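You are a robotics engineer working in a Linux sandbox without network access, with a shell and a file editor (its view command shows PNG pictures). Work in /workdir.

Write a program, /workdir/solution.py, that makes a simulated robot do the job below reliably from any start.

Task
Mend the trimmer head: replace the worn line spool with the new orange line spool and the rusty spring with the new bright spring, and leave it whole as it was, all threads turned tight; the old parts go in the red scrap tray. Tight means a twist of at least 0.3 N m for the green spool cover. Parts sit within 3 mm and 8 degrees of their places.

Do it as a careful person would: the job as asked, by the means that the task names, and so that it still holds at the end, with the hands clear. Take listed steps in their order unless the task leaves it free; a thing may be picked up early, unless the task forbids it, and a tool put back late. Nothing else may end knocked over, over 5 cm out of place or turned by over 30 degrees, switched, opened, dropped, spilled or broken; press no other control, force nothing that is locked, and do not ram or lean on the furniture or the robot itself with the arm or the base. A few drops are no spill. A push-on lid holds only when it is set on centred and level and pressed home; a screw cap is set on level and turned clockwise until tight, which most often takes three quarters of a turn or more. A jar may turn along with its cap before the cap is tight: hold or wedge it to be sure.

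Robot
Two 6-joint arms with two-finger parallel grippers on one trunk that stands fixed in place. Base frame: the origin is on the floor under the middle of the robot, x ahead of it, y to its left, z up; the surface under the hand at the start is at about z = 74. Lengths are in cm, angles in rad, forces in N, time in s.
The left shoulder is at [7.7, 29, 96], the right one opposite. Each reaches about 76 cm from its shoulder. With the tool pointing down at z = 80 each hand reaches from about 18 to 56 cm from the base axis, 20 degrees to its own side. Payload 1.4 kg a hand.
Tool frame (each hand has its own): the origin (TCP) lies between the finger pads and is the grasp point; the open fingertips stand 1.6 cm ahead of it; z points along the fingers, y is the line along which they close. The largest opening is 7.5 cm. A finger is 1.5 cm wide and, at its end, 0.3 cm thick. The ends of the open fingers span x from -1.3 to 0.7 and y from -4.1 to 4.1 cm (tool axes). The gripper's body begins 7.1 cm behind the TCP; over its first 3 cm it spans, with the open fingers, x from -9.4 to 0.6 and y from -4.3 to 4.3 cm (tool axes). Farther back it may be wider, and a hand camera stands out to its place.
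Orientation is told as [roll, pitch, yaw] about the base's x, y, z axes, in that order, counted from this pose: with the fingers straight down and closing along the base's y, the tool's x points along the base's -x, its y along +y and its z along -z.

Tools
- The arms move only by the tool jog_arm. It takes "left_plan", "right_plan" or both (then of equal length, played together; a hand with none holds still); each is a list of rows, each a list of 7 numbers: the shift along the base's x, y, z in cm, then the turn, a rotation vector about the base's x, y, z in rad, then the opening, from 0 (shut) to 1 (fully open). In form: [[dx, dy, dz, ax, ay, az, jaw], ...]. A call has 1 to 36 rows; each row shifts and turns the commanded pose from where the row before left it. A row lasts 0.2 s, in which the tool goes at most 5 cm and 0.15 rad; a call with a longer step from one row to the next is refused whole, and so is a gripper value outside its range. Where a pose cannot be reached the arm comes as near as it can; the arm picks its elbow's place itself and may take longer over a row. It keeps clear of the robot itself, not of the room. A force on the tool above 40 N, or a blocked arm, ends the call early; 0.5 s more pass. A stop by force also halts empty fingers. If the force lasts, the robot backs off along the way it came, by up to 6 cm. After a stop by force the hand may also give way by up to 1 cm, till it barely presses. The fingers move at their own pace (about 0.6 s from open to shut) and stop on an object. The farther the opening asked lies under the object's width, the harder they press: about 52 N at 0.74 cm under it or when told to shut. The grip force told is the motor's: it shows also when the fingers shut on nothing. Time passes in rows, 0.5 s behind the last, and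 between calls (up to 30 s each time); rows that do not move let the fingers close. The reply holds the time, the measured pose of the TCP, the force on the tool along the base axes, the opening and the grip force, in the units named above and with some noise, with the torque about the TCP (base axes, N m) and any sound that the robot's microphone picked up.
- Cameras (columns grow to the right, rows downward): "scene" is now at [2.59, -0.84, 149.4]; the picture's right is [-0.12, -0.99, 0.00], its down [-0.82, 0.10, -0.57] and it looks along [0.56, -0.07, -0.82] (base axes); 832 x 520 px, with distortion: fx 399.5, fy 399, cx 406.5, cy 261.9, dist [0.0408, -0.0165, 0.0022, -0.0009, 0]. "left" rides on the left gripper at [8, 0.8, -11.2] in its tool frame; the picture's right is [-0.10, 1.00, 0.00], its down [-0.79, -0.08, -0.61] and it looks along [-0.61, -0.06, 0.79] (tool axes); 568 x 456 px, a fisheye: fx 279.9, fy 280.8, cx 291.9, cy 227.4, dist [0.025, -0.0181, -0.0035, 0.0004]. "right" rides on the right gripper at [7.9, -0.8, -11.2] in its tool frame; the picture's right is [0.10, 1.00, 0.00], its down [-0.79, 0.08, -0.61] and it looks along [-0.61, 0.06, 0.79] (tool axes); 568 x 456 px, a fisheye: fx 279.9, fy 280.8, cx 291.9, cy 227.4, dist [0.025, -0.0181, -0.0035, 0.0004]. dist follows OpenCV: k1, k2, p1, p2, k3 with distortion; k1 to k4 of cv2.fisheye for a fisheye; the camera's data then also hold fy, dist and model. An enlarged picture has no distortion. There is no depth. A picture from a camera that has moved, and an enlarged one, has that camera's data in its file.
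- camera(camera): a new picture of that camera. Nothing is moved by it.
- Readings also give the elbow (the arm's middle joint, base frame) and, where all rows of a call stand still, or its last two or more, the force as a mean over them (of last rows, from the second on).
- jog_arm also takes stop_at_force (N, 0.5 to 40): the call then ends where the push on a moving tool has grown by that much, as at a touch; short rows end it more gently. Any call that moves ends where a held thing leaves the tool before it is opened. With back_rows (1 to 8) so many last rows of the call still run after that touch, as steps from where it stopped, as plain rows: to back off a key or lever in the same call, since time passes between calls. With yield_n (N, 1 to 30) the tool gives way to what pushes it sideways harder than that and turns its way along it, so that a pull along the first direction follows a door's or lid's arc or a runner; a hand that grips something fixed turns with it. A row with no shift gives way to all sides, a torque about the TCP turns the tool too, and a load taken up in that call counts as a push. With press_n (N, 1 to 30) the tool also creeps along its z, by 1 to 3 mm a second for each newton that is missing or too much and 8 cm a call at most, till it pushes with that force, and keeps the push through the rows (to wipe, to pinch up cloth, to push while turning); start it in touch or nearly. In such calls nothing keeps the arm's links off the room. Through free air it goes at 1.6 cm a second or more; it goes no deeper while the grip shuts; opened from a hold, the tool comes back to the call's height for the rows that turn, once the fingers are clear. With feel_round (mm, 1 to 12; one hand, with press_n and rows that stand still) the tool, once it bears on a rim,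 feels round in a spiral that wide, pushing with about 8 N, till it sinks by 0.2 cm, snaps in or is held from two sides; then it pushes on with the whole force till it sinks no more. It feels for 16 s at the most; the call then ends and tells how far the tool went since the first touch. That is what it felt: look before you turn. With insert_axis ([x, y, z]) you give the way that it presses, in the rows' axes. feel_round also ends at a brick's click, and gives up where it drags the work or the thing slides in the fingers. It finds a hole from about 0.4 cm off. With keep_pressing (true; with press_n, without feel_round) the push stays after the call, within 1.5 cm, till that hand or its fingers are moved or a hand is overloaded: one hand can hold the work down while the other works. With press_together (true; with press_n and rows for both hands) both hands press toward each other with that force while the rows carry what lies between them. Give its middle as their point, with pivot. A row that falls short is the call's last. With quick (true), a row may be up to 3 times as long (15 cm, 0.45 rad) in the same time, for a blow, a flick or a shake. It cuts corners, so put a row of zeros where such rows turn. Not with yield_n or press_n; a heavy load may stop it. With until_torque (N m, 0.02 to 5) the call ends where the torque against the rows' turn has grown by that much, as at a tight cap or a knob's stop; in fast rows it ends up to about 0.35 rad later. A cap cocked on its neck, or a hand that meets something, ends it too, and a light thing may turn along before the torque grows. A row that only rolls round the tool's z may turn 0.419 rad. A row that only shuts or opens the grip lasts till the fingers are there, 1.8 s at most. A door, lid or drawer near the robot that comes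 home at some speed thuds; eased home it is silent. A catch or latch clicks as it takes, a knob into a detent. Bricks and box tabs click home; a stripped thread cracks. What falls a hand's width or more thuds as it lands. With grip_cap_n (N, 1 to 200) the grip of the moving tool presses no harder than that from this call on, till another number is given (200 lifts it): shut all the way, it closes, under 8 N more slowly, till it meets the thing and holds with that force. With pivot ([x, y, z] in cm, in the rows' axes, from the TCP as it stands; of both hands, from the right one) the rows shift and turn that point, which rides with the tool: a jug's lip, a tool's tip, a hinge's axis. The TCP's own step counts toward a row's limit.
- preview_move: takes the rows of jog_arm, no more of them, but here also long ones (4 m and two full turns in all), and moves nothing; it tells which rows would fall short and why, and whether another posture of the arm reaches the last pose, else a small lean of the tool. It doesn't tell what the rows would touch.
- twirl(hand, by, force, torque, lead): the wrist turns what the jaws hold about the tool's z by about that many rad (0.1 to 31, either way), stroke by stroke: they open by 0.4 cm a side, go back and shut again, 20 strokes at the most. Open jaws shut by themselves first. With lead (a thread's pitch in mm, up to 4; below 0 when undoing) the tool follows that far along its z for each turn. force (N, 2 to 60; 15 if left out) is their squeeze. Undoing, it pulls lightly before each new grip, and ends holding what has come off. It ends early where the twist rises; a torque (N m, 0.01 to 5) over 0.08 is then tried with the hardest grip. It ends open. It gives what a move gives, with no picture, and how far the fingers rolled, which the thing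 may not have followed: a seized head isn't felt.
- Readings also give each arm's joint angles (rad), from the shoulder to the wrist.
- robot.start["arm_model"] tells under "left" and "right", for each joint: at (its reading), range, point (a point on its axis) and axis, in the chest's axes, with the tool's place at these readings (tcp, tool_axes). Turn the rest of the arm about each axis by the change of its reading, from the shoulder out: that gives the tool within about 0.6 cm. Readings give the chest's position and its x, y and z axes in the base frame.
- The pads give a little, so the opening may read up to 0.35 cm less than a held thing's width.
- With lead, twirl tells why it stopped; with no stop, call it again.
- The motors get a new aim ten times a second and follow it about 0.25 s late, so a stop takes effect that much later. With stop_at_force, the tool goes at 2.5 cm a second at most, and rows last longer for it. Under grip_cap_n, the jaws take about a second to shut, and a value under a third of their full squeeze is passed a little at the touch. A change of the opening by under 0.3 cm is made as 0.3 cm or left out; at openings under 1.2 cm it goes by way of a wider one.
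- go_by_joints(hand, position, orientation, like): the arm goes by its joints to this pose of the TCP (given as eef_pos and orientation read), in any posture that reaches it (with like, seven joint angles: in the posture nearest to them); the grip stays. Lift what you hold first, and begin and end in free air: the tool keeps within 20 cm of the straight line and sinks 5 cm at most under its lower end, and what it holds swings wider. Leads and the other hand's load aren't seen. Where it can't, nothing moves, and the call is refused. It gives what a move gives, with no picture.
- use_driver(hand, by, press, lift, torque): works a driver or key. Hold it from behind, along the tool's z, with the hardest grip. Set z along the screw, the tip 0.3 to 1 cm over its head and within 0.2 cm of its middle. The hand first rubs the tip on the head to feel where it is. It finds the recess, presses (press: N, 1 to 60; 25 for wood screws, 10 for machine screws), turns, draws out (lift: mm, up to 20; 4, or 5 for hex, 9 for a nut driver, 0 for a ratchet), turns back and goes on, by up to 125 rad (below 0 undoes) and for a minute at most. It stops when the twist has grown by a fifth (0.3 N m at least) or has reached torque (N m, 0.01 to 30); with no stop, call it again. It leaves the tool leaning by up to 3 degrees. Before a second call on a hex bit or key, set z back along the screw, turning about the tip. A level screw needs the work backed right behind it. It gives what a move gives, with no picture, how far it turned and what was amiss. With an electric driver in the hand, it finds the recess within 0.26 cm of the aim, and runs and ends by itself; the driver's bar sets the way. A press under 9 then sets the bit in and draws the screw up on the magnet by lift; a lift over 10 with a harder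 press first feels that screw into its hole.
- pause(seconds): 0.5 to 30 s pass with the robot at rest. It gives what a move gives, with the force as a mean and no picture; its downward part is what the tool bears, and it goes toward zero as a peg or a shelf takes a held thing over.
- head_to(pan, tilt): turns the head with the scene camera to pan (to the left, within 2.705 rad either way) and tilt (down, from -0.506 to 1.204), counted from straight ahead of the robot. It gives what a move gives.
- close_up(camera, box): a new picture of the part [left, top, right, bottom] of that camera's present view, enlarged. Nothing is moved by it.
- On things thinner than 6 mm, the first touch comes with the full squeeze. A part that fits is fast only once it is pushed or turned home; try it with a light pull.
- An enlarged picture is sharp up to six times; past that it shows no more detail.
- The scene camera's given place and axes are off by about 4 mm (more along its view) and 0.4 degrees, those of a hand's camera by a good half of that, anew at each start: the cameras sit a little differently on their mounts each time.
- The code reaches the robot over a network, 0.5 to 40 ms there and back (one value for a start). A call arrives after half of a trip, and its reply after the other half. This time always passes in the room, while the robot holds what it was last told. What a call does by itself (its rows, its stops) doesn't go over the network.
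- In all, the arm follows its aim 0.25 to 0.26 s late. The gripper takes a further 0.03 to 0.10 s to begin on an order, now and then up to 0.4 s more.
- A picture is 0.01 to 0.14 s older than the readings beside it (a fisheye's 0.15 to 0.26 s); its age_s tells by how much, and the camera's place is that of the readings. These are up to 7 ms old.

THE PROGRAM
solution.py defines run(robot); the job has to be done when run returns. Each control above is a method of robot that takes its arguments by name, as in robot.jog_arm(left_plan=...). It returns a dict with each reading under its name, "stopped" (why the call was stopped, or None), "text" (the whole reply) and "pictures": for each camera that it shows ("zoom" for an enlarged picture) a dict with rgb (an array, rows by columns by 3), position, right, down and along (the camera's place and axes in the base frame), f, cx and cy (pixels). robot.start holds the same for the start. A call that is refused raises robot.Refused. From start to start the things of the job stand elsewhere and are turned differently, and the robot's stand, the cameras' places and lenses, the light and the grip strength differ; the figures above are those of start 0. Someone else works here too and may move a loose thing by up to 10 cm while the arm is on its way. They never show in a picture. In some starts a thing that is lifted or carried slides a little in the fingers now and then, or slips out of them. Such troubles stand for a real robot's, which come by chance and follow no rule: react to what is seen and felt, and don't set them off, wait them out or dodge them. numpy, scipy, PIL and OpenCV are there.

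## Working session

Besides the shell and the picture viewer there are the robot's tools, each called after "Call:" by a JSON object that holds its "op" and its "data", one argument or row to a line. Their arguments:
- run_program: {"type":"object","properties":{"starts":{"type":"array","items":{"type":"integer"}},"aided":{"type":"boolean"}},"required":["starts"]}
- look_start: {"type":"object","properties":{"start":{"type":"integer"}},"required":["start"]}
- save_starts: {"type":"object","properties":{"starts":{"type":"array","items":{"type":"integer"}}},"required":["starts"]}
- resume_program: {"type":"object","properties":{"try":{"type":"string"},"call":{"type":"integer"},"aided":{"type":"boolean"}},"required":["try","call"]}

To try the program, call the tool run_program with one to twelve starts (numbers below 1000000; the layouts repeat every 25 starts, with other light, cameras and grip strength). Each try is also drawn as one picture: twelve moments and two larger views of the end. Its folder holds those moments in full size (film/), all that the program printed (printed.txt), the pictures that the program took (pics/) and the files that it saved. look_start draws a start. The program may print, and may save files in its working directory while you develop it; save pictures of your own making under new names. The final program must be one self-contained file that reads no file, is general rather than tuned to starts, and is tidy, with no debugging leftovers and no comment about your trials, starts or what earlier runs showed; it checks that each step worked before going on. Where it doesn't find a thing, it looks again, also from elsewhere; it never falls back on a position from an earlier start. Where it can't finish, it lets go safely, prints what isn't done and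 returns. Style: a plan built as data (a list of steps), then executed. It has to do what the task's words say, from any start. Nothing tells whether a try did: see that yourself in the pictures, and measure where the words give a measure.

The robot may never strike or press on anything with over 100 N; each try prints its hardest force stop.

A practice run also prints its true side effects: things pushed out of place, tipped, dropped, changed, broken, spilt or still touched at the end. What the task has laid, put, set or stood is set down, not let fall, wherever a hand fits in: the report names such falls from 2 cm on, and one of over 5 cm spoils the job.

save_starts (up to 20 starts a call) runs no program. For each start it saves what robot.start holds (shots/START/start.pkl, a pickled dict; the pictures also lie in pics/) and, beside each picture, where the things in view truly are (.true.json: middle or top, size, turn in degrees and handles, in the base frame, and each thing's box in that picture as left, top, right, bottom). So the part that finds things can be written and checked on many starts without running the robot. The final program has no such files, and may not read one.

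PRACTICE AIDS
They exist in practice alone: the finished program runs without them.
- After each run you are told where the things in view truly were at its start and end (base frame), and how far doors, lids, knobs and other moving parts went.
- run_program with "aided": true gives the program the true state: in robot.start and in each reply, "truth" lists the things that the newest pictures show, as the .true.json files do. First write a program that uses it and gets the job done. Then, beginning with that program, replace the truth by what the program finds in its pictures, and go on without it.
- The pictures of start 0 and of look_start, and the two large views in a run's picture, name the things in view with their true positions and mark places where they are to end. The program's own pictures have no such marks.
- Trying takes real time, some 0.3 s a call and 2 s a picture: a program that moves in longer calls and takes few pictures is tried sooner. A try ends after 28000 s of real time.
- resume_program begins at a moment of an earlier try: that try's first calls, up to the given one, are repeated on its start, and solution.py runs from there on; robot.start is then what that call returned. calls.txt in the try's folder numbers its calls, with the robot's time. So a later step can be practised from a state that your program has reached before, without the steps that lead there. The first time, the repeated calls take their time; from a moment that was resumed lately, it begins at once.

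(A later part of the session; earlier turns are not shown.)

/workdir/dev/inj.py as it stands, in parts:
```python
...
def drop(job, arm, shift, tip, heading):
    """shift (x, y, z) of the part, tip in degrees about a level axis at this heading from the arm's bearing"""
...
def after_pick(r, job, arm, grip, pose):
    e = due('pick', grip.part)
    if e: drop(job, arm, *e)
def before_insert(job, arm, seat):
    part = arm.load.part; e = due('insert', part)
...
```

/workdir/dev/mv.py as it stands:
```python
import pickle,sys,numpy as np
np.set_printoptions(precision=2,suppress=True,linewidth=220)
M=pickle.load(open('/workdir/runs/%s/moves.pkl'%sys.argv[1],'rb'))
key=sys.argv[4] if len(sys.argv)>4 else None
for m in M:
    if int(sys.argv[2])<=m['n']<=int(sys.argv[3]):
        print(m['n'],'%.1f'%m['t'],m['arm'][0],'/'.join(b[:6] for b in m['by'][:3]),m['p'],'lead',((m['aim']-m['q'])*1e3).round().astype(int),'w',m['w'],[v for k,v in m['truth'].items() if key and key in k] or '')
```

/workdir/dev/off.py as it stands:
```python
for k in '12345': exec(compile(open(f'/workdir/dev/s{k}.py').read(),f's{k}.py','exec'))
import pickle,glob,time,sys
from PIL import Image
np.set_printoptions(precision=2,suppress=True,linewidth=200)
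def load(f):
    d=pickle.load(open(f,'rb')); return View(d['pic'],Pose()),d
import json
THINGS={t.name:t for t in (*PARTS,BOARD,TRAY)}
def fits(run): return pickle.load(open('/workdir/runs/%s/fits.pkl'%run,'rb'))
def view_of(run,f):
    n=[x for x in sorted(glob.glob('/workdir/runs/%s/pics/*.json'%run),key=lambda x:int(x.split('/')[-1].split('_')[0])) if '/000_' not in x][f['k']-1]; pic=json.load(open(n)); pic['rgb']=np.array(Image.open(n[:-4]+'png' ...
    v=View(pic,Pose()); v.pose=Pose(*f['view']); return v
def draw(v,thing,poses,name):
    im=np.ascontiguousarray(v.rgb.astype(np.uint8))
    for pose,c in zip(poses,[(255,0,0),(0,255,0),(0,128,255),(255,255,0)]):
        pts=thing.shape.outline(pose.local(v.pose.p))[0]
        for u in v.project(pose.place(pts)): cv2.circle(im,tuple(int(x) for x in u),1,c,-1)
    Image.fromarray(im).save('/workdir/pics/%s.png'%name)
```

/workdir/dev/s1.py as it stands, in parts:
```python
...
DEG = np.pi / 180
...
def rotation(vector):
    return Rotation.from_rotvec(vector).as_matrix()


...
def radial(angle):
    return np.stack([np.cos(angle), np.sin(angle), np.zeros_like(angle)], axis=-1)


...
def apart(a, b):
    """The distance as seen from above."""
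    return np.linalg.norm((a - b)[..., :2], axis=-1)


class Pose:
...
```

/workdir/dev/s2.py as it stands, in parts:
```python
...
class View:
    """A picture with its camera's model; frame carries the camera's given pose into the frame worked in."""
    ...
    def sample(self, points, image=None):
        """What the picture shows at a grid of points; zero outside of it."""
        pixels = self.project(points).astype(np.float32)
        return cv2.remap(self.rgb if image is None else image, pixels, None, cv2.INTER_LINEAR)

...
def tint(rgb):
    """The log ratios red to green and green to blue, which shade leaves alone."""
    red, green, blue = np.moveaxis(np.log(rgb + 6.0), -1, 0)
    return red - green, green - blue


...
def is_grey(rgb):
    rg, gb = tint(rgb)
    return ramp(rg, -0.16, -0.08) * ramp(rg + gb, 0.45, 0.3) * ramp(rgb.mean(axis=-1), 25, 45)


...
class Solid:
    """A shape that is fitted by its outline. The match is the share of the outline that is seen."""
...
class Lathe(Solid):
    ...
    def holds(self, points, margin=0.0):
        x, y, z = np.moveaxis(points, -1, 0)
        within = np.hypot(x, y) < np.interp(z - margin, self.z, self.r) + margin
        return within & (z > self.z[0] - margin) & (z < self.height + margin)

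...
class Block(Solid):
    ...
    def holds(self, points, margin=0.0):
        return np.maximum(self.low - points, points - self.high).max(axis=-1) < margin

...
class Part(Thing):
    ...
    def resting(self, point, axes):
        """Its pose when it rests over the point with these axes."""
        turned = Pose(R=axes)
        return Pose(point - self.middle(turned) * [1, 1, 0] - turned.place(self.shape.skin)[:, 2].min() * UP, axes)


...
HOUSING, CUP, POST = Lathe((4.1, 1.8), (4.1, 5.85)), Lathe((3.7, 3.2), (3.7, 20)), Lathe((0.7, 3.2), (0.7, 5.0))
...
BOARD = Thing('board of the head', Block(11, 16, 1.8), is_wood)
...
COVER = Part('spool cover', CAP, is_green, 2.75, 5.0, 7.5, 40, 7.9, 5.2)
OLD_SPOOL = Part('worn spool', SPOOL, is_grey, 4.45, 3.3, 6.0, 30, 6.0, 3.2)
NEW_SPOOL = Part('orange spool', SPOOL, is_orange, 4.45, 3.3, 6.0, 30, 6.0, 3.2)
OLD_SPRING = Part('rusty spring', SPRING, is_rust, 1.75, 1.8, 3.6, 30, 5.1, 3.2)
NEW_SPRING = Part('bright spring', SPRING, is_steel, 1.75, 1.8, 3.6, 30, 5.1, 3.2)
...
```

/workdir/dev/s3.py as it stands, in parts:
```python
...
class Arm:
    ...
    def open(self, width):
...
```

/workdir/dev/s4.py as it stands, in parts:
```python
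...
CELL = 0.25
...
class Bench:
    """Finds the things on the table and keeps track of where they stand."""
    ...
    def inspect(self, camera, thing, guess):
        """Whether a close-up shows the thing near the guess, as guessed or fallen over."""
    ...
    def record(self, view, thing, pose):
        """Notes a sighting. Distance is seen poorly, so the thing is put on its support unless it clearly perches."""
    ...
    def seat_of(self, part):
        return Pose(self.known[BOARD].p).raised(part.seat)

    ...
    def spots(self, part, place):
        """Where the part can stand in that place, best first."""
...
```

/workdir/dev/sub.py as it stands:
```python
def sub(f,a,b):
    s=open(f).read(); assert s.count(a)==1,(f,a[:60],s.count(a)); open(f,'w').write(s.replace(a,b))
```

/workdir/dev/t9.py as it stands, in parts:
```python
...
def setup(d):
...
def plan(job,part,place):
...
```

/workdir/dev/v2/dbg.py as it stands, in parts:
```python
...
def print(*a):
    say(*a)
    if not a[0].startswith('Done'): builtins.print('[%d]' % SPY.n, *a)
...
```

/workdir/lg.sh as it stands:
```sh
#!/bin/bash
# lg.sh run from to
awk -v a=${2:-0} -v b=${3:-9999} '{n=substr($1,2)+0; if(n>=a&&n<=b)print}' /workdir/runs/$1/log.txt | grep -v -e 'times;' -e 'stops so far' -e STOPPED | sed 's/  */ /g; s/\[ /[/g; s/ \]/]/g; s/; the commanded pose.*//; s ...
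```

```bash
cd /workdir/dev && cat > t19.py <<'E'
exec(open('off.py').read())
class Cam:
    def __init__(s,v): s.v=v
    def close_up(s,*a): return s.v
log=[]
f0=Solid.fit
def spy(s,*a): r=f0(s,*a); log.append((r,a[-1])); return r
Solid.fit=spy
for d in sorted(glob.glob('/workdir/runs/02[49]_*'))[int(sys.argv[1])::2]:
    run=d.split('/')[-1]; A=fits(run); o=[]
    b=Bench(None); fb=max([x for x in A if x['thing']==BOARD.name and x['view'][0][2]>130],key=lambda f:f['match']); b.record(view_of(run,fb),BOARD,Pose(*fb['fit']))
    for T in (OLD_SPOOL,NEW_SPOOL):
        f=[f for f in A if f['thing']==T.name and f['view'][0][2]>130 and apart(f['guess'][0],b.known[BOARD].p)<1][0]
        log.clear(); ok=b.inspect(Cam(view_of(run,f)),T,b.seat_of(T))
        good=lambda r: r[0].tilt<5*DEG and np.linalg.norm(r[0].p-b.seat_of(T).p)<1.4
        o.append('%s %d right %.2f wrong %.2f dz %.1f'%(b.known[T].p-b.seat_of(T).p,b.known[T].tilt/DEG,max([r[1]*(1 if t<.1 else .8) for r,t in log if good(r)]+[0]),max([r[1]*(1 if t<.1 else .8) for r,t in log if not good(r)]+[0]),log[min(1,len(log)-1)][0][0].p[2]-b.seat_of(T).p[2]))
    print(run[4:],' | '.join(o),flush=True)
E
(OMP_NUM_THREADS=1 timeout 500 python3 t19.py 0 > /tmp/a.txt 2>&1 &) ; OMP_NUM_THREADS=1 timeout 500 python3 t19.py 1; sleep 8; cat /tmp/a.txt
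```

```text
start10 [-0.06  0.05  0.  ] 0 right 0.60 wrong 0.44 dz 0.1 | [-0.01 -0.15  0.  ] 0 right 0.55 wrong 0.33 dz 0.1
start12 [0.06 0.06 0.  ] 0 right 0.60 wrong 0.38 dz 0.1 | [-0.06 -0.    0.  ] 0 right 0.52 wrong 0.33 dz 0.0
start2 [-0.1  -0.07  0.  ] 0 right 0.61 wrong 0.49 dz 0.1 | [-0.07 -0.04  0.  ] 0 right 0.41 wrong 0.26 dz 0.0
start5 [ 0.03 -0.08  0.  ] 0 right 0.59 wrong 0.41 dz 0.1 | [-0.01  0.1   0.  ] 0 right 0.55 wrong 0.32 dz 0.1
start7 [-0.03 -0.09  0.  ] 0 right 0.60 wrong 0.45 dz 0.1 | [ 0.12 -0.03  0.  ] 0 right 0.43 wrong 0.30 dz 0.1
start9 [-0.   -0.09  0.  ] 0 right 0.60 wrong 0.39 dz 0.5 | [ 0.04 -0.06  0.  ] 0 right 0.53 wrong 0.25 dz 0.4
start17 [-0.06  0.01  0.  ] 0 right 0.61 wrong 0.38 dz 0.5 | [-0.03  0.06  0.  ] 0 right 0.55 wrong 0.28 dz 0.3
start19 [-0.07 -0.13  0.  ] 0 right 0.59 wrong 0.33 dz 0.1 | [-0.09 -0.11  0.  ] 0 right 0.48 wrong 0.26 dz 0.0
start21 [-0.08  0.04  0.  ] 0 right 0.59 wrong 0.36 dz 0.2 | [-0.04  0.05  0.  ] 0 right 0.53 wrong 0.25 dz 0.1
start23 [-0.04 -0.1   0.  ] 0 right 0.61 wrong 0.33 dz 0.1 | [-0.06 -0.01  0.  ] 0 right 0.40 wrong 0.24 dz 0.0
start29 [-0.08 -0.06  0.  ] 0 right 0.60 wrong 0.40 dz 0.6 | [-0.03 -0.04  0.  ] 0 right 0.46 wrong 0.25 dz 0.2
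start50 [-0.13 -0.02  0.  ] 0 right 0.64 wrong 0.47 dz 0.2 | [ 0.07 -0.03  0.  ] 0 right 0.38 wrong 0.24 dz 0.1
start1 [ 0.08 -0.14  0.  ] 0 right 0.59 wrong 0.43 dz 0.1 | [-0.04  0.02  0.  ] 0 right 0.52 wrong 0.23 dz 0.1
start11 [ 0.18 -0.04  0.  ] 0 right 0.59 wrong 0.38 dz 0.1 | [0.05 0.02 0.  ] 0 right 0.43 wrong 0.25 dz 0.1
start15 [-0.03 -0.08  0.  ] 0 right 0.60 wrong 0.40 dz 0.4 | [-0.03 -0.08  0.  ] 0 right 0.40 wrong 0.26 dz 0.2
start3 [-0.13  0.02  0.  ] 0 right 0.62 wrong 0.40 dz 0.1 | [-0.08  0.07  0.  ] 0 right 0.46 wrong 0.24 dz -0.0
start6 [ 0.15 -0.04  0.  ] 0 right 0.61 wrong 0.36 dz 0.2 | [ 0.07 -0.18  0.  ] 0 right 0.56 wrong 0.26 dz -0.2
start8 [-0.11 -0.01  0.  ] 0 right 0.60 wrong 0.39 dz 0.1 | [ 0.12 -0.07  0.  ] 0 right 0.44 wrong 0.33 dz 0.2
start16 [-0.08  0.04  0.  ] 0 right 0.60 wrong 0.47 dz 0.1 | [0.02 0.1  0.  ] 0 right 0.60 wrong 0.34 dz 0.0
start18 [-0.04  0.1   0.  ] 0 right 0.62 wrong 0.37 dz 0.4 | [-0.04  0.06  0.  ] 0 right 0.51 wrong 0.25 dz 0.2
start20 [-0.04 -0.09  0.  ] 0 right 0.58 wrong 0.36 dz 0.2 | [-0.04 -0.02  0.  ] 0 right 0.48 wrong 0.26 dz 0.1
start22 [-0.1   0.02  0.  ] 0 right 0.58 wrong 0.41 dz 0.1 | [0.14 0.   0.  ] 0 right 0.47 wrong 0.25 dz 0.0
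start24 [-0.08 -0.08  0.  ] 0 right 0.60 wrong 0.39 dz 0.1 | [-0.01 -0.08  0.  ] 0 right 0.42 wrong 0.25 dz 0.0
start39 [-0.15 -0.04  0.  ] 0 right 0.57 wrong 0.35 dz 0.0 | [ 0.13 -0.    0.  ] 0 right 0.56 wrong 0.27 dz 0.1
```

```bash
cd /workdir/dev && cat > sc.py <<'E'
SCENS = {
 1: [('pick', NEW_SPRING, [0, 0, 0.5], 0, 0), ('pick', OLD_SPRING, [0, 0, 0.5], 0, 0), ('lifted', COVER, [0, 0, -0.5], 0, 0)],
 2: [('pick', NEW_SPRING, [0, 0, -1], -45, 0), ('pick', OLD_SPOOL, [1.5, 0, 1.0], 0, 0)],
 3: [('pick', OLD_SPRING, [2.2, 0, -0.5], 60, 90), ('lifted', COVER, [0, 1.2, 0], 0, 0)],
 4: [('pick', NEW_SPOOL, [0, 0, 1], 60, 90), ('lifted', COVER, [1.5, 0, 0], 0, 0)],
 5: [('pick', OLD_SPRING, [0, -2.2, -0.5], -55, 0), ('insert', COVER, [0, 1, 0], 0, 0)],
 6: [('pick', OLD_SPRING, [-1.8, 0, 0], 45, 90), ('insert', COVER, [0.8, 0, 0], 0, 0)],
 7: [('pick', OLD_SPRING, [2.2, 0, -0.3], 0, 0), ('insert', NEW_SPRING, [0, -2.2, -1], -55, 0)],
 8: [('insert', NEW_SPRING, [0, 0.6, 0], 0, 0), ('pick', OLD_SPOOL, [0, 0, 1.0], 0, 0)],
 9: [('insert', NEW_SPRING, [0, 2.0, -0.5], 0, 0), ('pick', OLD_SPOOL, [0, -2.0, 1.5], 0, 0)],
 13: [('pick', NEW_SPRING, [0, 0, -1], 55, 135), ('pick', OLD_SPRING, [-2.2, 0, -0.5], 60, 90)],
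 14: [('pick', NEW_SPRING, [0, 0, 2], 0, 0), ('pick', OLD_SPOOL, [0, -7, 2], 0, 0)],
 23: [('pick', NEW_SPRING, [0, 0, -1], -45, 20), ('lifted', COVER, [0, -1, 0], 0, 0), ('pick', OLD_SPOOL, [0, 0, 0.5], 15, 90)],
}
E
python3 - <<'E'
from sub import sub
sub('inj.py',"""    if e: drop(job, arm, *e)
def before_insert""","""    if e:
        try: drop(job, arm, *e)
        finally:
            if np.linalg.norm(e[0]) < 2.5: arm.load = None
def before_insert""")
E
cat > mi.sh <<'E'
./mk.sh s1.py s2.py s3.py s4.py s5.py dbg.py lay.py sc.py inj.py; python3 -c "import ast;ast.parse(open('/workdir/solution.py').read())"
E
chmod +x mi.sh; ./mi.sh; (OMP_NUM_THREADS=1 timeout 1200 python3 t9.py > /tmp/t9.txt 2>&1 &); sleep 45; cat /tmp/t9.txt
```

```text
Traceback (most recent call last):
  File "/workdir/dev/t9.py", line 31, in <module>
    print(d[-7:],*[plan(job,*x) for x in((COVER,'mat'),(OLD_SPOOL,'tray'),(OLD_SPRING,'tray'),(NEW_SPRING,'head'),(NEW_SPOOL,'head'),(COVER,'head'))],'%.0fs'%(time.time()-t),job.bench.robot.n,flush=True)
                   ~~~~^^^^^^^^
  File "/workdir/dev/t9.py", line 22, in plan
    try: stop,r=job.next_leg(part,place)
                ~~~~~~~~~~~~^^^^^^^^^^^^
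  File "s5.py", line 168, in next_leg
    route = self.route(grips, self.known[part], goals, tips, tight)
  File "s5.py", line 136, in route
    first = self.stance(arm, grip, side, tight=tight)
  File "s5.py", line 125, in stance
    if not self.bench.blocked(tool.place(points), margin - 0.05 * np.minimum(points[:, 2], 0), grip.part):
           ~~~~~~~~~~~~~~~~~~^^^^^^^^^^^^^^^^^^^^^^^^^^^^^^^^^^^^^^^^^^^^^^^^^^^^^^^^^^^^^^^^^^^^^^^^^^^^
  File "s4.py", line 191, in blocked
    inside |= HOUSING.holds(local, max(margin, 0.3)) & ~CUP.holds(local, -margin) | POST.holds(local, margin)
                                   ~~~^^^^^^^^^^^^^
ValueError: The truth value of an array with more than one element is ambiguous. Use a.any() or a.all()
```

```bash
cd /workdir/dev && python3 - <<'E'
from sub import sub
sub('s4.py',"""                    inside |= HOUSING.holds(local, max(margin, 0.3)) & ~CUP.holds(local, -margin) | POST.holds(local, margin)
""","""                    inside |= HOUSING.holds(local, np.maximum(margin, 0.3)) & ~CUP.holds(local, -margin)
                    inside |= POST.holds(local, margin)
""")
E
./mi.sh; cat > t20.py <<'E'
exec(open('t9.py').read())
for d in ('start1','start14','start4'):
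  d=glob.glob('/workdir/runs/01[89]_'+d)[0]
  for lying in (0,1):
    o=[]
    for a in range(0,360,60):
        job=setup(d); b=job.bench; t=time.time()
        b.known[COVER]=b.spots(COVER,'mat')[0]; b.known[OLD_SPOOL]=b.spots(OLD_SPOOL,'tray')[0]
        b.known[OLD_SPRING]=OLD_SPRING.resting(b.seat_of(OLD_SPRING).p+(2.3 if lying else 2.6)*radial(a*DEG),rotation(lying*np.pi/2*radial(a*DEG)))
        o.append(plan(job,OLD_SPRING,'tray')+' %.0fs'%(time.time()-t))
    print(d[-7:],lying,' | '.join(o),flush=True)
E
(OMP_NUM_THREADS=1 timeout 1200 python3 t9.py > /tmp/t9.txt 2>&1 &);(OMP_NUM_THREADS=1 timeout 1200 python3 t20.py > /tmp/t20.txt 2>&1 &); sleep 150; cat /tmp/t9.txt /tmp/t20.txt
```

```text
_start0 l20@34,3 r23@53,-32 r23@55,-40 l20 l26 l20 2s 16
_start1 l20@34,3 r23@53,-32 r23@55,-40 l20 l20 l20 2s 16
start10 l20@34,3 r23@53,-32 r23@55,-40 l20 l20 l20 2s 16
start11 l20@34,3 r23@53,-32 r23@55,-40 l20 l20 l20 2s 16
_start2 l20@34,3 r23@53,-32 r23@55,-40 l20 l20 l20 2s 16
_start3 l20@34,3 r23@53,-32 r23@55,-40 l20 l20 l20 2s 16
_start4 l20@34,6 r38@53,-22 r38@55,-30 l20 l20 l20 7s 26
_start5 l20@34,3 r23@53,-32 r23@55,-40 l23 l20 l20 2s 16
_start6 r20@34,-6 r20@53,-42 r20@55,-50 l29 l29 r20 1s 18
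_start7 l20@34,3 r23@53,-32 r23@55,-40 l20 l20 l20 2s 16
_start8 l20@34,3 r23@53,-32 r23@55,-40 l20 l47@37,18>l20 l20 6s 28
_start9 l20@34,6 r38@53,-22 r38@55,-30 l20 l20 l20 7s 26
start12 l20@34,3 r23@53,-32 r23@55,-40 l20 l20 l20 2s 16
start13 r20@34,-12 r20@53,-47 r20@55,-55 r20 l35 r20 1s 15
start14 r20@37,-12 r20@53,-52 r20@52,-60 r20 r29 r20 1s 15
start15 l20@37,9 r38@53,-22 r38@55,-30 l20 l29 l20 8s 26
start16 l20@34,3 r23@53,-32 r23@55,-40 l20 l20 l20 2s 16
start17 l20@37,9 r38@53,-22 r38@55,-30 l20 l20 l20 7s 26
start18 l20@37,9 r38@53,-22 r38@55,-30 l20 l20 l20 7s 26
start19 r20@37,-6 r20@53,-42 r20@55,-50 l29 l29 r20 1s 18
start20 r20@34,-9 r20@53,-47 r20@55,-55 r20 r23 r20 0s 13
start22 l20@34,6 r38@53,-22 r38@55,-30 l20 l32 l20 8s 26
start23 r20@34,-6 r20@53,-42 r20@55,-50 l29 l29 r20 1s 18
start24 r20@37,-6 r20@53,-42 r20@55,-50 r20 l29 r20 1s 15
_start1 0 r29T@55,-40 6s | r29T@55,-40 4s | l20T@40,-3>r20@55,-40 9s | r20T@55,-40 4s | r20T@55,-40 4s | l20T@40,-6>r20@55,-40 17s
_start1 1 rET@56,-40/90 8s | rET@56,-40/90 7s | FAIL 12s | FAIL 14s | FAIL 13s | lET@41,-6/90>r80@55,-41/90 15s
start14 0 r20T@52,-60 2s | r20T@52,-60 2s | r20T@52,-60 2s | r20T@52,-60 2s | r20T@52,-60 2s | r20T@52,-60 2s
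```

Call:
{"op": "run_program", "data": {
  "starts": [1,2,3,4,5,6,7,8,9,13,14,23],
  "aided": true
}}

```text
start 1: the program ran to its end; ended at 597 s after 516 calls; force stops 0; side effects: none; picture: runs/031_start1/film.png
truly, at the start (base frame, cm): bright spring middle [45.1, 21.1, 75.4], turned -151.0 degrees; orange line spool middle [43.1, 29.8, 76.9], turned -113.0 degrees; green spool cover middle [51.0, 3.0, 80.2], turned -90.0 degrees; worn line spool middle [51.0, 3.0, 80.1], turned -90.0 degrees; trimmer scrap top [54.5, -35.0, 74.4], turned -90.0 degrees
truly, at the end (base frame, cm): bright spring middle [45.1, 21.1, 75.4], turned -151.0 degrees; orange line spool middle [43.1, 29.8, 76.9], turned -113.0 degrees; green spool cover middle [34.4, 3.0, 75.6], turned 19.0 degrees; worn line spool middle [54.7, -9.3, 76.9], turned -115.0 degrees; rusty spring middle [51.0, 2.9, 78.6], turned -91.0 degrees; trimmer scrap top [54.5, -35.0, 74.4], turned -90.0 degrees
[155] Trouble in "unscrew the cover and set it aside": injected drop
[230] Trouble in "put the worn spool in the scrap tray": the right arm's move ended early: stopped in row 9 (right hand): the held thing left the tool; the commanded pose is now the measured one
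[280] Trouble in "put the worn spool in the scrap tray": no hand can take the worn spool from where it is to the tray
[290] Trouble in "put the worn spool in the scrap tray": no hand can take the worn spool from where it is to the tray
[300] Trouble in "put the worn spool in the scrap tray": no hand can take the worn spool from where it is to the tray
[310] Trouble in "put the worn spool in the scrap tray": no hand can take the worn spool from where it is to the tray
[320] Trouble in "put the worn spool in the scrap tray": no hand can take the worn spool from where it is to the tray
[328] Not done: put the worn spool in the scrap tray; put the rusty spring in the scrap tray; set the bright spring on its post; set the orange spool over the spring; set the cover on and screw it tight; take the hands away and look the work over
[328] real 695s, cpu 160s, pics 88

start 2: the program ran to its end; ended at 1083 s after 752 calls; force stops 1, the hardest at 44 N; side effects: none; picture: runs/031_start2/film.png
truly, at the start (base frame, cm): bright spring middle [44.1, 13.5, 75.4], turned 8.0 degrees; orange line spool middle [50.5, 36.5, 76.9], turned -77.0 degrees; green spool cover middle [51.0, 3.0, 80.2], turned -90.0 degrees; worn line spool middle [51.0, 3.0, 80.1], turned -90.0 degrees; trimmer scrap top [54.5, -35.0, 74.4], turned -90.0 degrees
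truly, at the end (base frame, cm): bright spring middle [51.0, 3.1, 78.6], turned -103.0 degrees; orange line spool middle [51.0, 2.9, 80.1], turned -131.0 degrees; green spool cover middle [51.0, 3.0, 80.2], turned -36.0 degrees; worn line spool middle [54.2, -31.9, 77.3], turned -137.0 degrees; rusty spring middle [56.8, -40.0, 75.8], turned -145.0 degrees; trimmer scrap top [54.5, -35.0, 74.4], turned -90.0 degrees
[210] Trouble in "put the worn spool in the scrap tray": injected drop
[312] Trouble in "set the bright spring on its post": the left arm's move ended early: stopped in row 13 (left hand): the force on the tool passed its limit at 44 N (the readings are from after the stop); the commanded pose is now the measured one
[681] real 977s, cpu 67s, pics 127

start 3: the program ran to its end; ended at 442 s after 306 calls; force stops 0; side effects: none; picture: runs/031_start3/film.png
truly, at the start (base frame, cm): bright spring middle [51.3, 22.0, 75.4], turned 81.0 degrees; orange line spool middle [45.8, 29.6, 76.9], turned -85.0 degrees; green spool cover middle [51.0, 3.0, 80.2], turned -90.0 degrees; worn line spool middle [51.0, 3.0, 80.1], turned -90.0 degrees; trimmer scrap top [54.5, -35.0, 74.4], turned -90.0 degrees
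truly, at the end (base frame, cm): bright spring middle [51.3, 22.0, 75.4], turned 81.0 degrees; orange line spool middle [45.8, 29.6, 76.9], turned -85.0 degrees; green spool cover middle [44.4, 13.4, 75.7], turned 102.0 degrees; worn line spool middle [50.8, 3.0, 80.1], turned -89.0 degrees; trimmer scrap top [54.5, -35.0, 74.4], turned -90.0 degrees
[143] Trouble in "unscrew the cover and set it aside": injected drop
[172] Trouble in "unscrew the cover and set it aside": the fingers shut to 0.0 cm, not on the spool cover
[199] Trouble in "unscrew the cover and set it aside": the fingers shut to 0.0 cm, not on the spool cover
[227] Trouble in "unscrew the cover and set it aside": the fingers shut to 0.0 cm, not on the spool cover
[252] Trouble in "unscrew the cover and set it aside": the fingers shut to 0.0 cm, not on the spool cover
[279] Trouble in "unscrew the cover and set it aside": the fingers shut to 0.0 cm, not on the spool cover
[292] Not done: unscrew the cover and set it aside; put the worn spool in the scrap tray; put the rusty spring in the scrap tray; set the bright spring on its post; set the orange spool over the spring; set the cover on and screw it tight; take the hands away and look the work over
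[292] real 351s, cpu 15s, pics 58

start 4: the program ran to its end; ended at 499 s after 345 calls; force stops 0; side effects: none; picture: runs/031_start4/film.png
truly, at the start (base frame, cm): bright spring middle [50.2, 47.2, 75.4], turned 24.0 degrees; orange line spool middle [40.1, 18.5, 76.9], turned -143.0 degrees; green spool cover middle [51.0, 13.0, 80.2], turned -90.0 degrees; worn line spool middle [51.0, 13.0, 80.1], turned -90.0 degrees; trimmer scrap top [54.5, -25.0, 74.4], turned -90.0 degrees; red scrap tray middle [54.5, -25.0, 75.5], turned -90.0 degrees
truly, at the end (base frame, cm): bright spring middle [50.2, 47.2, 75.4], turned 24.0 degrees; orange line spool middle [40.1, 18.5, 76.9], turned -143.0 degrees; green spool cover middle [32.5, 3.4, 75.6], turned 65.0 degrees; worn line spool middle [50.9, 13.0, 80.1], turned -91.0 degrees; trimmer scrap top [54.5, -25.0, 74.4], turned -90.0 degrees
[130] Trouble in "unscrew the cover and set it aside": injected drop
[196] Trouble in "unscrew the cover and set it aside": the fingers shut to 0.0 cm, not on the spool cover
[223] Trouble in "unscrew the cover and set it aside": the fingers shut to 0.0 cm, not on the spool cover
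[249] Trouble in "unscrew the cover and set it aside": the fingers shut to 0.0 cm, not on the spool cover
[277] Trouble in "unscrew the cover and set it aside": the fingers shut to 0.0 cm, not on the spool cover
[303] Trouble in "unscrew the cover and set it aside": the fingers shut to 0.0 cm, not on the spool cover
[316] Not done: unscrew the cover and set it aside; put the worn spool in the scrap tray; put the rusty spring in the scrap tray; set the bright spring on its post; set the orange spool over the spring; set the cover on and screw it tight; take the hands away and look the work over
[316] real 414s, cpu 30s, pics 65

start 5: the program ran to its end; ended at 852 s after 612 calls; force stops 0; side effects: none; picture: runs/031_start5/film.png
truly, at the start (base frame, cm): orange line spool middle [42.0, 16.5, 76.9], turned 169.0 degrees; green spool cover middle [51.0, 3.0, 80.2], turned -90.0 degrees; worn line spool middle [51.0, 3.0, 80.1], turned -90.0 degrees; trimmer scrap top [54.5, -35.0, 74.4], turned -90.0 degrees
truly, at the end (base frame, cm): bright spring middle [51.0, 3.0, 78.6], turned 121.0 degrees; orange line spool middle [50.9, 3.0, 80.1], turned 168.0 degrees; green spool cover middle [43.1, 12.1, 75.7], turned -179.0 degrees; worn line spool middle [54.1, -32.0, 77.3], turned -128.0 degrees; rusty spring middle [56.8, -40.0, 75.8], turned -146.0 degrees; trimmer scrap top [54.5, -35.0, 74.4], turned -90.0 degrees; red scrap tray middle [54.5, -35.0, 75.5], turned -90.0 degrees
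[254] Trouble in "put the rusty spring in the scrap tray": injected drop
[363] Trouble in "set the orange spool over the spring": the left hand does not see the orange spool where it was
[440] Trouble in "set the cover on and screw it tight": injected drop
[465] Trouble in "set the cover on and screw it tight": the fingers shut to 0.0 cm, not on the spool cover
[487] Trouble in "set the cover on and screw it tight": the fingers shut to 0.0 cm, not on the spool cover
[509] Trouble in "set the cover on and screw it tight": the fingers shut to 0.0 cm, not on the spool cover
[530] Trouble in "set the cover on and screw it tight": the fingers shut to 0.0 cm, not on the spool cover
[552] Trouble in "set the cover on and screw it tight": the fingers shut to 0.0 cm, not on the spool cover
[565] Not done: set the cover on and screw it tight; take the hands away and look the work over
[565] real 729s, cpu 54s, pics 117

start 6: the program ran to its end; ended at 567 s after 398 calls; force stops 0; side effects: none; picture: runs/031_start6/film.png
truly, at the start (base frame, cm): bright spring middle [54.5, 13.4, 75.4], turned -54.0 degrees; orange line spool middle [55.4, 27.1, 76.9], turned -1.0 degrees; green spool cover middle [51.0, -7.0, 80.2], turned -90.0 degrees; worn line spool middle [51.0, -7.0, 80.1], turned -90.0 degrees; trimmer scrap top [54.5, -45.0, 74.4], turned -90.0 degrees
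truly, at the end (base frame, cm): bright spring middle [54.5, 13.4, 75.4], turned -54.0 degrees; orange line spool middle [55.4, 27.1, 76.9], turned -1.0 degrees; green spool cover middle [37.0, -6.9, 75.6], turned -9.0 degrees; worn line spool middle [54.0, -42.2, 77.3], turned -129.0 degrees; rusty spring middle [49.6, -8.4, 78.8], turned -68.0 degrees; trimmer scrap top [54.5, -45.0, 74.4], turned -90.0 degrees; red scrap tray middle [54.5, -45.0, 75.5], turned -90.0 degrees
[229] Trouble in "put the rusty spring in the scrap tray": injected drop
[249] Trouble in "put the rusty spring in the scrap tray": the right hand does not see the rusty spring where it was
[267] Trouble in "put the rusty spring in the scrap tray": the right hand does not see the rusty spring where it was
[285] Trouble in "put the rusty spring in the scrap tray": the right hand does not see the rusty spring where it was
[303] Trouble in "put the rusty spring in the scrap tray": the right hand does not see the rusty spring where it was
[321] Trouble in "put the rusty spring in the scrap tray": the right hand does not see the rusty spring where it was
[331] Not done: put the rusty spring in the scrap tray; set the bright spring on its post; set the orange spool over the spring; set the cover on and screw it tight; take the hands away and look the work over
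[331] real 575s, cpu 83s, pics 84

start 7: the program ran to its end; ended at 1065 s after 752 calls; force stops 0; side effects: none; picture: runs/031_start7/film.png
truly, at the start (base frame, cm): bright spring middle [58.3, 29.4, 75.4], turned 130.0 degrees; orange line spool middle [35.1, 37.0, 76.9], turned -112.0 degrees; green spool cover middle [51.0, 3.0, 80.2], turned -90.0 degrees; worn line spool middle [51.0, 3.0, 80.1], turned -90.0 degrees; trimmer scrap top [54.5, -35.0, 74.4], turned -90.0 degrees
truly, at the end (base frame, cm): 
[267] Trouble in "put the rusty spring in the scrap tray": injected drop
[347] Trouble in "set the bright spring on its post": the left arm's move ended early: stopped in row 15 (left hand): the arm was blocked (hand on something outside); the commanded pose is now the measured one
[682] real 963s, cpu 59s, pics 124

start 8: the program ran to its end; ended at 1137 s after 801 calls; force stops 0; side effects: none; picture: runs/031_start8/film.png
truly, at the start (base frame, cm): bright spring middle [45.5, 16.7, 75.4], turned -89.0 degrees; orange line spool middle [72.1, 34.7, 76.9], turned -40.0 degrees; green spool cover middle [51.0, 3.0, 80.2], turned -90.0 degrees; worn line spool middle [51.0, 3.0, 80.1], turned -90.0 degrees; trimmer scrap top [54.5, -35.0, 74.4], turned -90.0 degrees; red scrap tray middle [54.5, -35.0, 75.5], turned -90.0 degrees
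truly, at the end (base frame, cm): 
[210] Trouble in "put the worn spool in the scrap tray": injected drop
[313] Trouble in "set the bright spring on its post": the left hand does not see the bright spring where it was
[345] Trouble in "set the bright spring on its post": injected drop
[730] real 1025s, cpu 73s, pics 138

start 9: the program ran to its end; ended at 1053 s after 738 calls; force stops 0; side effects: none; picture: runs/031_start9/film.png
truly, at the start (base frame, cm): bright spring middle [50.0, 46.2, 75.4], turned 130.0 degrees; orange line spool middle [36.3, 19.2, 76.9], turned -44.0 degrees; green spool cover middle [51.0, 13.0, 80.2], turned -90.0 degrees; worn line spool middle [51.0, 13.0, 80.1], turned -90.0 degrees; trimmer scrap top [54.5, -25.0, 74.4], turned -90.0 degrees; red scrap tray middle [54.5, -25.0, 75.5], turned -90.0 degrees
truly, at the end (base frame, cm): bright spring middle [50.9, 13.0, 78.6], turned -93.0 degrees; orange line spool middle [51.0, 13.0, 80.1], turned -45.0 degrees; green spool cover middle [51.0, 13.0, 80.2], turned -27.0 degrees; worn line spool middle [54.0, -22.5, 77.3], turned -132.0 degrees; rusty spring middle [57.4, -30.2, 75.8], turned -136.0 degrees; trimmer scrap top [54.5, -25.0, 74.4], turned -90.0 degrees
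[184] Trouble in "put the worn spool in the scrap tray": injected drop
[306] Trouble in "set the bright spring on its post": injected drop
[648] real 1005s, cpu 79s, pics 130

start 13: the program ran to its end; ended at 990 s after 683 calls; force stops 0; side effects: none; picture: runs/031_start13/film.png
truly, at the start (base frame, cm): bright spring middle [40.9, -4.3, 75.4], turned -93.0 degrees; orange line spool middle [62.7, 23.4, 76.9], turned 7.0 degrees; green spool cover middle [51.0, -12.0, 80.2], turned -90.0 degrees; worn line spool middle [51.0, -12.0, 80.1], turned -90.0 degrees; trimmer scrap top [54.5, -50.0, 74.4], turned -90.0 degrees; red scrap tray middle [54.5, -50.0, 75.5], turned -90.0 degrees; leaflet middle [73.1, -13.8, 87.3], turned -97.0 degrees
truly, at the end (base frame, cm): orange line spool middle [51.0, -12.1, 80.1], turned -30.0 degrees; green spool cover middle [51.0, -12.0, 80.2], turned -21.0 degrees; worn line spool middle [53.7, -46.9, 77.3], turned -129.0 degrees; rusty spring middle [52.6, -54.9, 75.8], turned -125.0 degrees; trimmer scrap top [54.5, -50.0, 74.4], turned -90.0 degrees; red scrap tray middle [54.5, -50.0, 75.5], turned -90.0 degrees
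[219] Trouble in "put the rusty spring in the scrap tray": injected drop
[299] Trouble in "set the bright spring on its post": injected drop
[626] real 897s, cpu 56s, pics 119

start 14: the program ran to its end; ended at 577 s after 403 calls; force stops 0; side effects: none; picture: runs/031_start14/film.png
truly, at the start (base frame, cm): bright spring middle [36.0, 5.4, 75.4], turned -64.0 degrees; orange line spool middle [55.1, 3.8, 76.9], turned -108.0 degrees; green spool cover middle [51.0, -17.0, 80.2], turned -90.0 degrees; worn line spool middle [51.0, -17.0, 80.1], turned -90.0 degrees; trimmer scrap top [54.5, -55.0, 74.4], turned -90.0 degrees; red scrap tray middle [54.5, -55.0, 75.5], turned -90.0 degrees
truly, at the end (base frame, cm): bright spring middle [36.0, 5.4, 75.4], turned -64.0 degrees; orange line spool middle [55.1, 3.8, 76.9], turned -108.0 degrees; green spool cover middle [36.4, -11.2, 75.6], turned -15.0 degrees; worn line spool middle [64.5, -41.7, 76.7], turned -178.0 degrees; rusty spring middle [51.0, -17.1, 78.6], turned -90.0 degrees; trimmer scrap top [54.6, -55.0, 74.4], turned -92.0 degrees; red scrap tray middle [54.6, -55.0, 75.5], turned -92.0 degrees
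[177] Trouble in "put the worn spool in the scrap tray": injected drop
[203] Trouble in "put the worn spool in the scrap tray": the right hand does not see the worn spool where it was
[220] Trouble in "put the worn spool in the scrap tray": the right hand does not see the worn spool where it was
[241] Trouble in "put the worn spool in the scrap tray": the right hand does not see the worn spool where it was
[294] Trouble in "put the worn spool in the scrap tray": the right arm's move ended early: stopped in row 8 (right hand): the held thing left the tool; the commanded pose is now the measured one
[334] Trouble in "put the worn spool in the scrap tray": the fingers shut to 6.02 cm, not on the worn spool
[348] Not done: put the worn spool in the scrap tray; put the rusty spring in the scrap tray; set the bright spring on its post; set the orange spool over the spring; set the cover on and screw it tight; take the hands away and look the work over
[348] real 616s, cpu 101s, pics 86

start 23: the program ran to its end; ended at 448 s after 311 calls; force stops 0; side effects: none; picture: runs/031_start23/film.png
truly, at the start (base frame, cm): bright spring middle [53.2, 39.0, 75.4], turned -111.0 degrees; orange line spool middle [57.1, 23.3, 76.9], turned 153.0 degrees; green spool cover middle [51.0, -7.0, 80.2], turned -90.0 degrees; worn line spool middle [51.0, -7.0, 80.1], turned -90.0 degrees; trimmer scrap top [54.5, -45.0, 74.4], turned -90.0 degrees
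truly, at the end (base frame, cm): bright spring middle [53.2, 39.0, 75.4], turned -111.0 degrees; orange line spool middle [57.1, 23.3, 76.9], turned 153.0 degrees; green spool cover middle [47.1, -17.6, 75.7], turned -71.0 degrees; worn line spool middle [50.9, -7.1, 80.1], turned -89.0 degrees; trimmer scrap top [54.5, -45.0, 74.4], turned -90.0 degrees; red scrap tray middle [54.5, -45.0, 75.5], turned -90.0 degrees
[158] Trouble in "unscrew the cover and set it aside": injected drop
[186] Trouble in "unscrew the cover and set it aside": the fingers shut to 0.0 cm, not on the spool cover
[213] Trouble in "unscrew the cover and set it aside": the fingers shut to 0.0 cm, not on the spool cover
[237] Trouble in "unscrew the cover and set it aside": the fingers shut to 0.0 cm, not on the spool cover
[261] Trouble in "unscrew the cover and set it aside": the fingers shut to 0.0 cm, not on the spool cover
[285] Trouble in "unscrew the cover and set it aside": the fingers shut to 0.0 cm, not on the spool cover
[298] Not done: unscrew the cover and set it aside; put the worn spool in the scrap tray; put the rusty spring in the scrap tray; set the bright spring on its post; set the orange spool over the spring; set the cover on and screw it tight; take the hands away and look the work over
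[298] real 377s, cpu 18s, pics 59
```

```bash
cd /workdir; grep -h INJECTED runs/031_*/log.txt | cut -c1-140; grep -h STOP runs/031_start{1,14}/log.txt | cut -c1-400; python3 dev/mv.py 031_start1 225 236 worn | cut -c1-150; ./lg.sh 031_start1 231 281 | grep -e SEEN -e Trouble | cut -c1-120; grep -h 'left the tool' runs/02[0-8]*/log.txt | grep STOP | cut -c1-330
```

```text
[155 265s] INJECTED spool cover [0, 0, -0.5] 0 0 ([51.0, 3.0, 80.8], 16.0, 0)
[219 359s] INJECTED rusty spring [-2.2, 0, -0.5] 60 90 ([49.0, -13.4, 78.6], -61.0, 0)
[299 470s] INJECTED bright spring [0, 0, -1] 55 135 ([38.9, -7.2, 75.0], 89.0, 90)
[177 307s] INJECTED worn spool [0, -7, 2] 0 0 ([57.1, -40.6, 76.7], -121.0, 122)
[210 338s] INJECTED worn spool [1.5, 0, 1.0] 0 0 ([51.1, 2.9, 80.1], -100.0, 0)
[158 262s] INJECTED spool cover [0, -1, 0] 0 0 ([47.2, -17.7, 75.7], -70.0, 178)
[143 240s] INJECTED spool cover [0, 1.2, 0] 0 0 ([44.1, 13.2, 75.7], 104.0, 178)
[130 219s] INJECTED spool cover [1.5, 0, 0] 0 0 ([54.4, 12.5, 80.4], -93.0, 59)
[254 391s] INJECTED rusty spring [0, -2.2, -0.5] -55 0 ([49.8, 1.1, 78.6], -86.0, 0)
[440 665s] INJECTED spool cover [0, 1, 0] 0 0 ([43.1, 12.1, 75.7], -179.0, 178)
[229 378s] INJECTED rusty spring [-1.8, 0, 0] 45 90 ([49.6, -8.4, 78.8], -68.0, 51)
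[267 419s] INJECTED rusty spring [2.2, 0, -0.3] 0 0 ([53.0, 3.9, 78.6], -107.0, 0)
[210 331s] INJECTED worn spool [0, 0, 1.0] 0 0 ([50.5, 2.5, 82.9], -89.0, 3)
[345 530s] INJECTED bright spring [0, 0.6, 0] 0 0 ([49.7, 4.6, 78.1], -143.0, 90)
[184 318s] INJECTED worn spool [0, -2.0, 1.5] 0 0 ([51.0, 13.1, 80.1], -97.0, 0)
[306 508s] INJECTED bright spring [0, 2.0, -0.5] 0 0 ([49.4, 13.7, 78.2], -35.0, 90)
[230 390s]   STOP stopped in row 9 (right hand): the held thing left the tool, the comma 7.45 0.0 {'bright s': ([45.1, 21.1, 75.4], 0), 'orange l': ([43.1, 29.8, 76.9], 0), 'green sp': ([34.4, 3.0, 75.6], 0), 'worn lin': ([54.7, -9.3, 76.9], 0), 'red scra': ([54.5, -35.0, 75.5], 0)}
[294 504s]   STOP stopped in row 8 (right hand): the held thing left the tool, the comma 7.5 0.4 {'bright s': ([36.0, 5.4, 75.4], 0), 'orange l': ([55.1, 3.8, 76.9], 0), 'green sp': ([36.4, -11.2, 75.6], 0), 'worn lin': ([63.4, -41.0, 76.7], 122), 'rusty sp': ([51.0, -17.1, 78.6], 0), 'red scra': ([54.6, -55.0, 75.5], 0)}
225 378.1 r settle/pick/bring [50.81  2.94 81.56] lead [  9 -29   5 -18  16  13] w 6.0 [([50.8, 3.0, 80.1], -86.0, 0)]
226 379.0 r settle/pick/bring [50.8   2.92 81.58] lead [  9 -28   4   0  15  12] w 6.0 [([50.8, 3.0, 80.1], -86.0, 0)]
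227 381.4 r shut/pick/bring [50.74  3.   81.63] lead [  6 -28   5  -2   9  10] w 3.27 [([50.9, 2.9, 80.1], -86.0, 0)]
228 384.9 r follow/slide/go [50.84  3.06 84.23] lead [  6  -4 -14  19   9  13] w 3.27 [([51.0, 3.0, 82.8], -86.0, 0)]
229 386.9 r follow/slide/go [50.67  2.92 86.02] lead [  6  30 -38  21   8  11] w 3.27 [([50.8, 2.8, 84.6], -86.0, 0)]
231 391.1 l let_go/carry_/run [ 20.2   46.77 100.33] lead [ 1  0 -1  3  1  3] w 7.45 [([54.7, -9.3, 76.9], -115.0, 0)]
233 392.8 r let_go/carry_/run [ 56.06 -16.35  86.19] lead [0 0 0 0 0 0] w 0.0 [([54.7, -9.3, 76.9], -115.0, 0)]
235 394.5 r open/let_go/carry_ [ 56.06 -16.36  86.18] lead [0 0 0 0 0 0] w 0.0 [([54.7, -9.3, 76.9], -115.0, 0)]
236 395.6 r open/let_go/carry_ [ 56.06 -16.37  86.18] lead [ 0  0 -1  0  0  0] w 2.0 [([54.7, -9.3, 76.9], -115.0, 0)]
[239 402s] SEEN scrap tray [54.45 -34.92 75.05] 0 ([54.5, -35.0, 75.5], -90.0, 0)
[272 479s] SEEN worn spool [47.05 6.68 76.53] 76 ([54.7, -9.3, 76.9], -115.0, 0)
[277 490s] SEEN spool cover [34.38 3.11 75.15] 0 ([34.4, 3.0, 75.6], 19.0, 0)
[278 490s] SEEN orange spool [43.35 29.99 76.44] 0 ([43.1, 29.8, 76.9], -113.0, 0)
[279 490s] SEEN bright spring [45.21 21.24 74.95] 0 ([45.1, 21.1, 75.4], -151.0, 0)
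[280 490s] Trouble in "put the worn spool in the scrap tray": no hand can take the worn spool from where it is to the tr
[149 265s]   STOPPED stopped in row 7 (left hand): the held thing left the tool; the commanded pose is now the measured one 0.07 7.49
[259 437s]   STOPPED stopped in row 10 (right hand): the held thing left the tool; the commanded pose is now the measured one 7.46 0.0
[282 471s]   STOPPED stopped in row 6 (right hand): the held thing left the tool; the commanded pose is now the measured one 7.46 0.0
[312 484s]   STOP stopped in row 9 (right hand): the held thing left the tool; the commanded pose is now the 7.5 1.3 {'bright s': ([51.0, -17.0, 78.6], 0), 'orange l': ([55.5, 2.4, 76.9], 0), 'green sp': ([36.1, -11.0, 75.6], 0), 'worn lin': ([53.5, -52.0, 77.3], 0), 'rusty sp': ([53.1, -60.4, 75.8], 0)}
```

```bash
cd /workdir; ./lg.sh 031_start1 239 273 | grep 'fit#' | awk '{k=$3; m=substr($7,2)+0; if(!(k in b)||m>b[k]){b[k]=m; l[k]=$0}} END{for(k in l)print l[k]}' | sort | cut -c1-100; ls runs/031_start1/pics | grep -v json | grep -v zoom | tr '\n' ' '; cd dev; cat >> off.py <<'E'
def pic_view(run,name):
    n='/workdir/runs/%s/pics/%s.json'%(run,name); pic=json.load(open(n)); pic['rgb']=np.array(Image.open(n[:-4]+'png').convert('RGB')); return View(pic,Pose()),pic
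def pic_names(run): return [x.split('/')[-1][:-5] for x in sorted(glob.glob('/workdir/runs/%s/pics/*.json'%run),key=lambda x:int(x.split('/')[-1].split('_')[0])) if '/000_' not in x]
E
python3 - <<'E'
exec(open('off.py').read())
N=pic_names('031_start1'); f=[f for f in fits('031_start1') if f['n']>=240][0]; print(f['k'],N[f['k']-1:f['k']+12])
E
```

```text
[239 402s] fit#39 S scrap tray m0.63 [54.69 -34.96 74.69] d [0.18 -0.05 -0.36] ax [1.9 0.9] ([54.5, 
[240 402s] fit#40 S worn spool m0.07 [57.07 -15.39 77.03] d [1.01 0.97 0.6] ax [0.1 0.2] ([54.7, -9.
[242 402s] fit#42 S worn spool m0.26 [89.63 55.48 79.46] d [1.03 0.9 2.05] ax [47.7 25.2] ([54.7, -9
[243 402s] fit#43 S worn spool m0.27 [89.35 -49.69 78.26] d [1.72 1.3 1.13] ax [-27.3 48.5] ([54.7, 
[244 402s] fit#44 S worn spool m0.26 [91.68 58.18 76.43] d [0.21 -0.04 0.22] ax [-44.4 -4.] ([54.7, 
[248 422s] fit#46 S worn spool m0.25 [88.06 -50.92 76.09] d [0.19 0.13 0.22] ax [38.5 -30.7] ([54.7,
[249 422s] fit#47 S worn spool m0.17 [89.47 54.78 77.69] d [1.04 0.12 1.25] ax [-0.2 0.2] ([54.7, -9
[250 422s] fit#48 S worn spool m0.27 [92.32 57.22 76.89] d [1.14 -1.39 0.32] ax [8. -5.] ([54.7, -9.
[254 437s] fit#50 S worn spool m0.17 [89.9 55. 77.6] d [0.93 0.26 1.16] ax [-0. 0.4] ([54.7, -9.3, 7
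[255 437s] fit#51 S worn spool m0.15 [88.18 -50.92 76.86] d [0.55 0.09 0.43] ax [0. -0.4] ([54.7, -9
[256 437s] fit#52 S worn spool m0.10 [92.68 57.92 77.09] d [0.84 -0.78 0.65] ax [0.1 -0.5] ([54.7, -
[261 456s] fit#54 H worn spool m0.02 [85.64 -19.35 76.54] d [0.1 0.04 0.11] ax [0.1 0.1] ([54.7, -9.
[263 461s] fit#55 H worn spool m0.07 [87.31 -8.73 75.98] d [-0.72 -0.37 -0.46] ax [-0.2 -0.2] ([54.7
[265 465s] fit#56 H worn spool m0.03 [81. 57.72 76.5] d [0. 0.09 0.06] ax [-0.1 0.1] ([54.7, -9.3, 7
[270 475s] fit#58 H worn spool m0.30 [88.1 54.38 77.35] d [0.27 0.43 1.03] ax [36. 22.8] ([54.7, -9.
[272 479s] fit#59 H worn spool m0.45 [47.05 6.68 76.53] d [-0.28 0.98 -0.37] ax [55.5 -0.9] ([54.7, 
000_left.png 000_right.png 000_scene.png 011_scene.png 012_scene.png 014_scene.png 016_scene.png 018_scene.png 020_scene.png 027_scene.png 032_left.png 200_scene.png 234_left.png 256_scene.png 264_right.png 289_scene.png 295_scene.png 301_scene.png 307_left.png 317_left.png 326_scene.png 330_scene.png 374_scene.png 420_scene.png 466_scene.png 512_scene.png 40 ['288_zoom', '289_scene', '290_zoom', '291_zoom', '292_zoom', '295_scene', '296_zoom', '297_zoom', '298_zoom', '301_scene', '302_zoom', '303_zoom', '304_zoom']
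```

```bash
cd /workdir/dev; python3 - <<'E'
exec(open('off.py').read())
v,_=pic_view('031_start1','289_scene'); b=Bench(None); b.table=73.6
plan=cv2.GaussianBlur(v.sample(b.cells),(0,0),1)
m=is_grey(plan)>0.5
im=np.hstack([plan[::-1,::-1][:,100:620],np.dstack([m*255]*3)[::-1,::-1][:,100:620]]).astype(np.uint8)
Image.fromarray(im).resize((1560,570)).save('/workdir/pics/m.png')
i,j=int((56-10)/CELL),int((-9.7+90)/CELL)
print(plan[i-12:i+20:3,j].round(), np.array(tint(plan[i-12:i+20:3,j])).T)
E
```

```text
[[124. 121. 111.]
 [142. 137. 130.]
 [127. 124. 116.]
 [ 93.  90.  84.]
 [101.  97.  91.]
 [115. 111. 103.]
 [142. 137. 128.]
 [153. 148. 138.]
 [154. 148. 138.]
 [151. 145. 136.]
 [139. 135. 127.]] [[0.03 0.08]
 [0.03 0.05]
 [0.03 0.06]
 [0.03 0.07]
 [0.04 0.06]
 [0.04 0.06]
 [0.03 0.07]
 [0.04 0.07]
 [0.04 0.07]
 [0.04 0.06]
 [0.03 0.05]]
```

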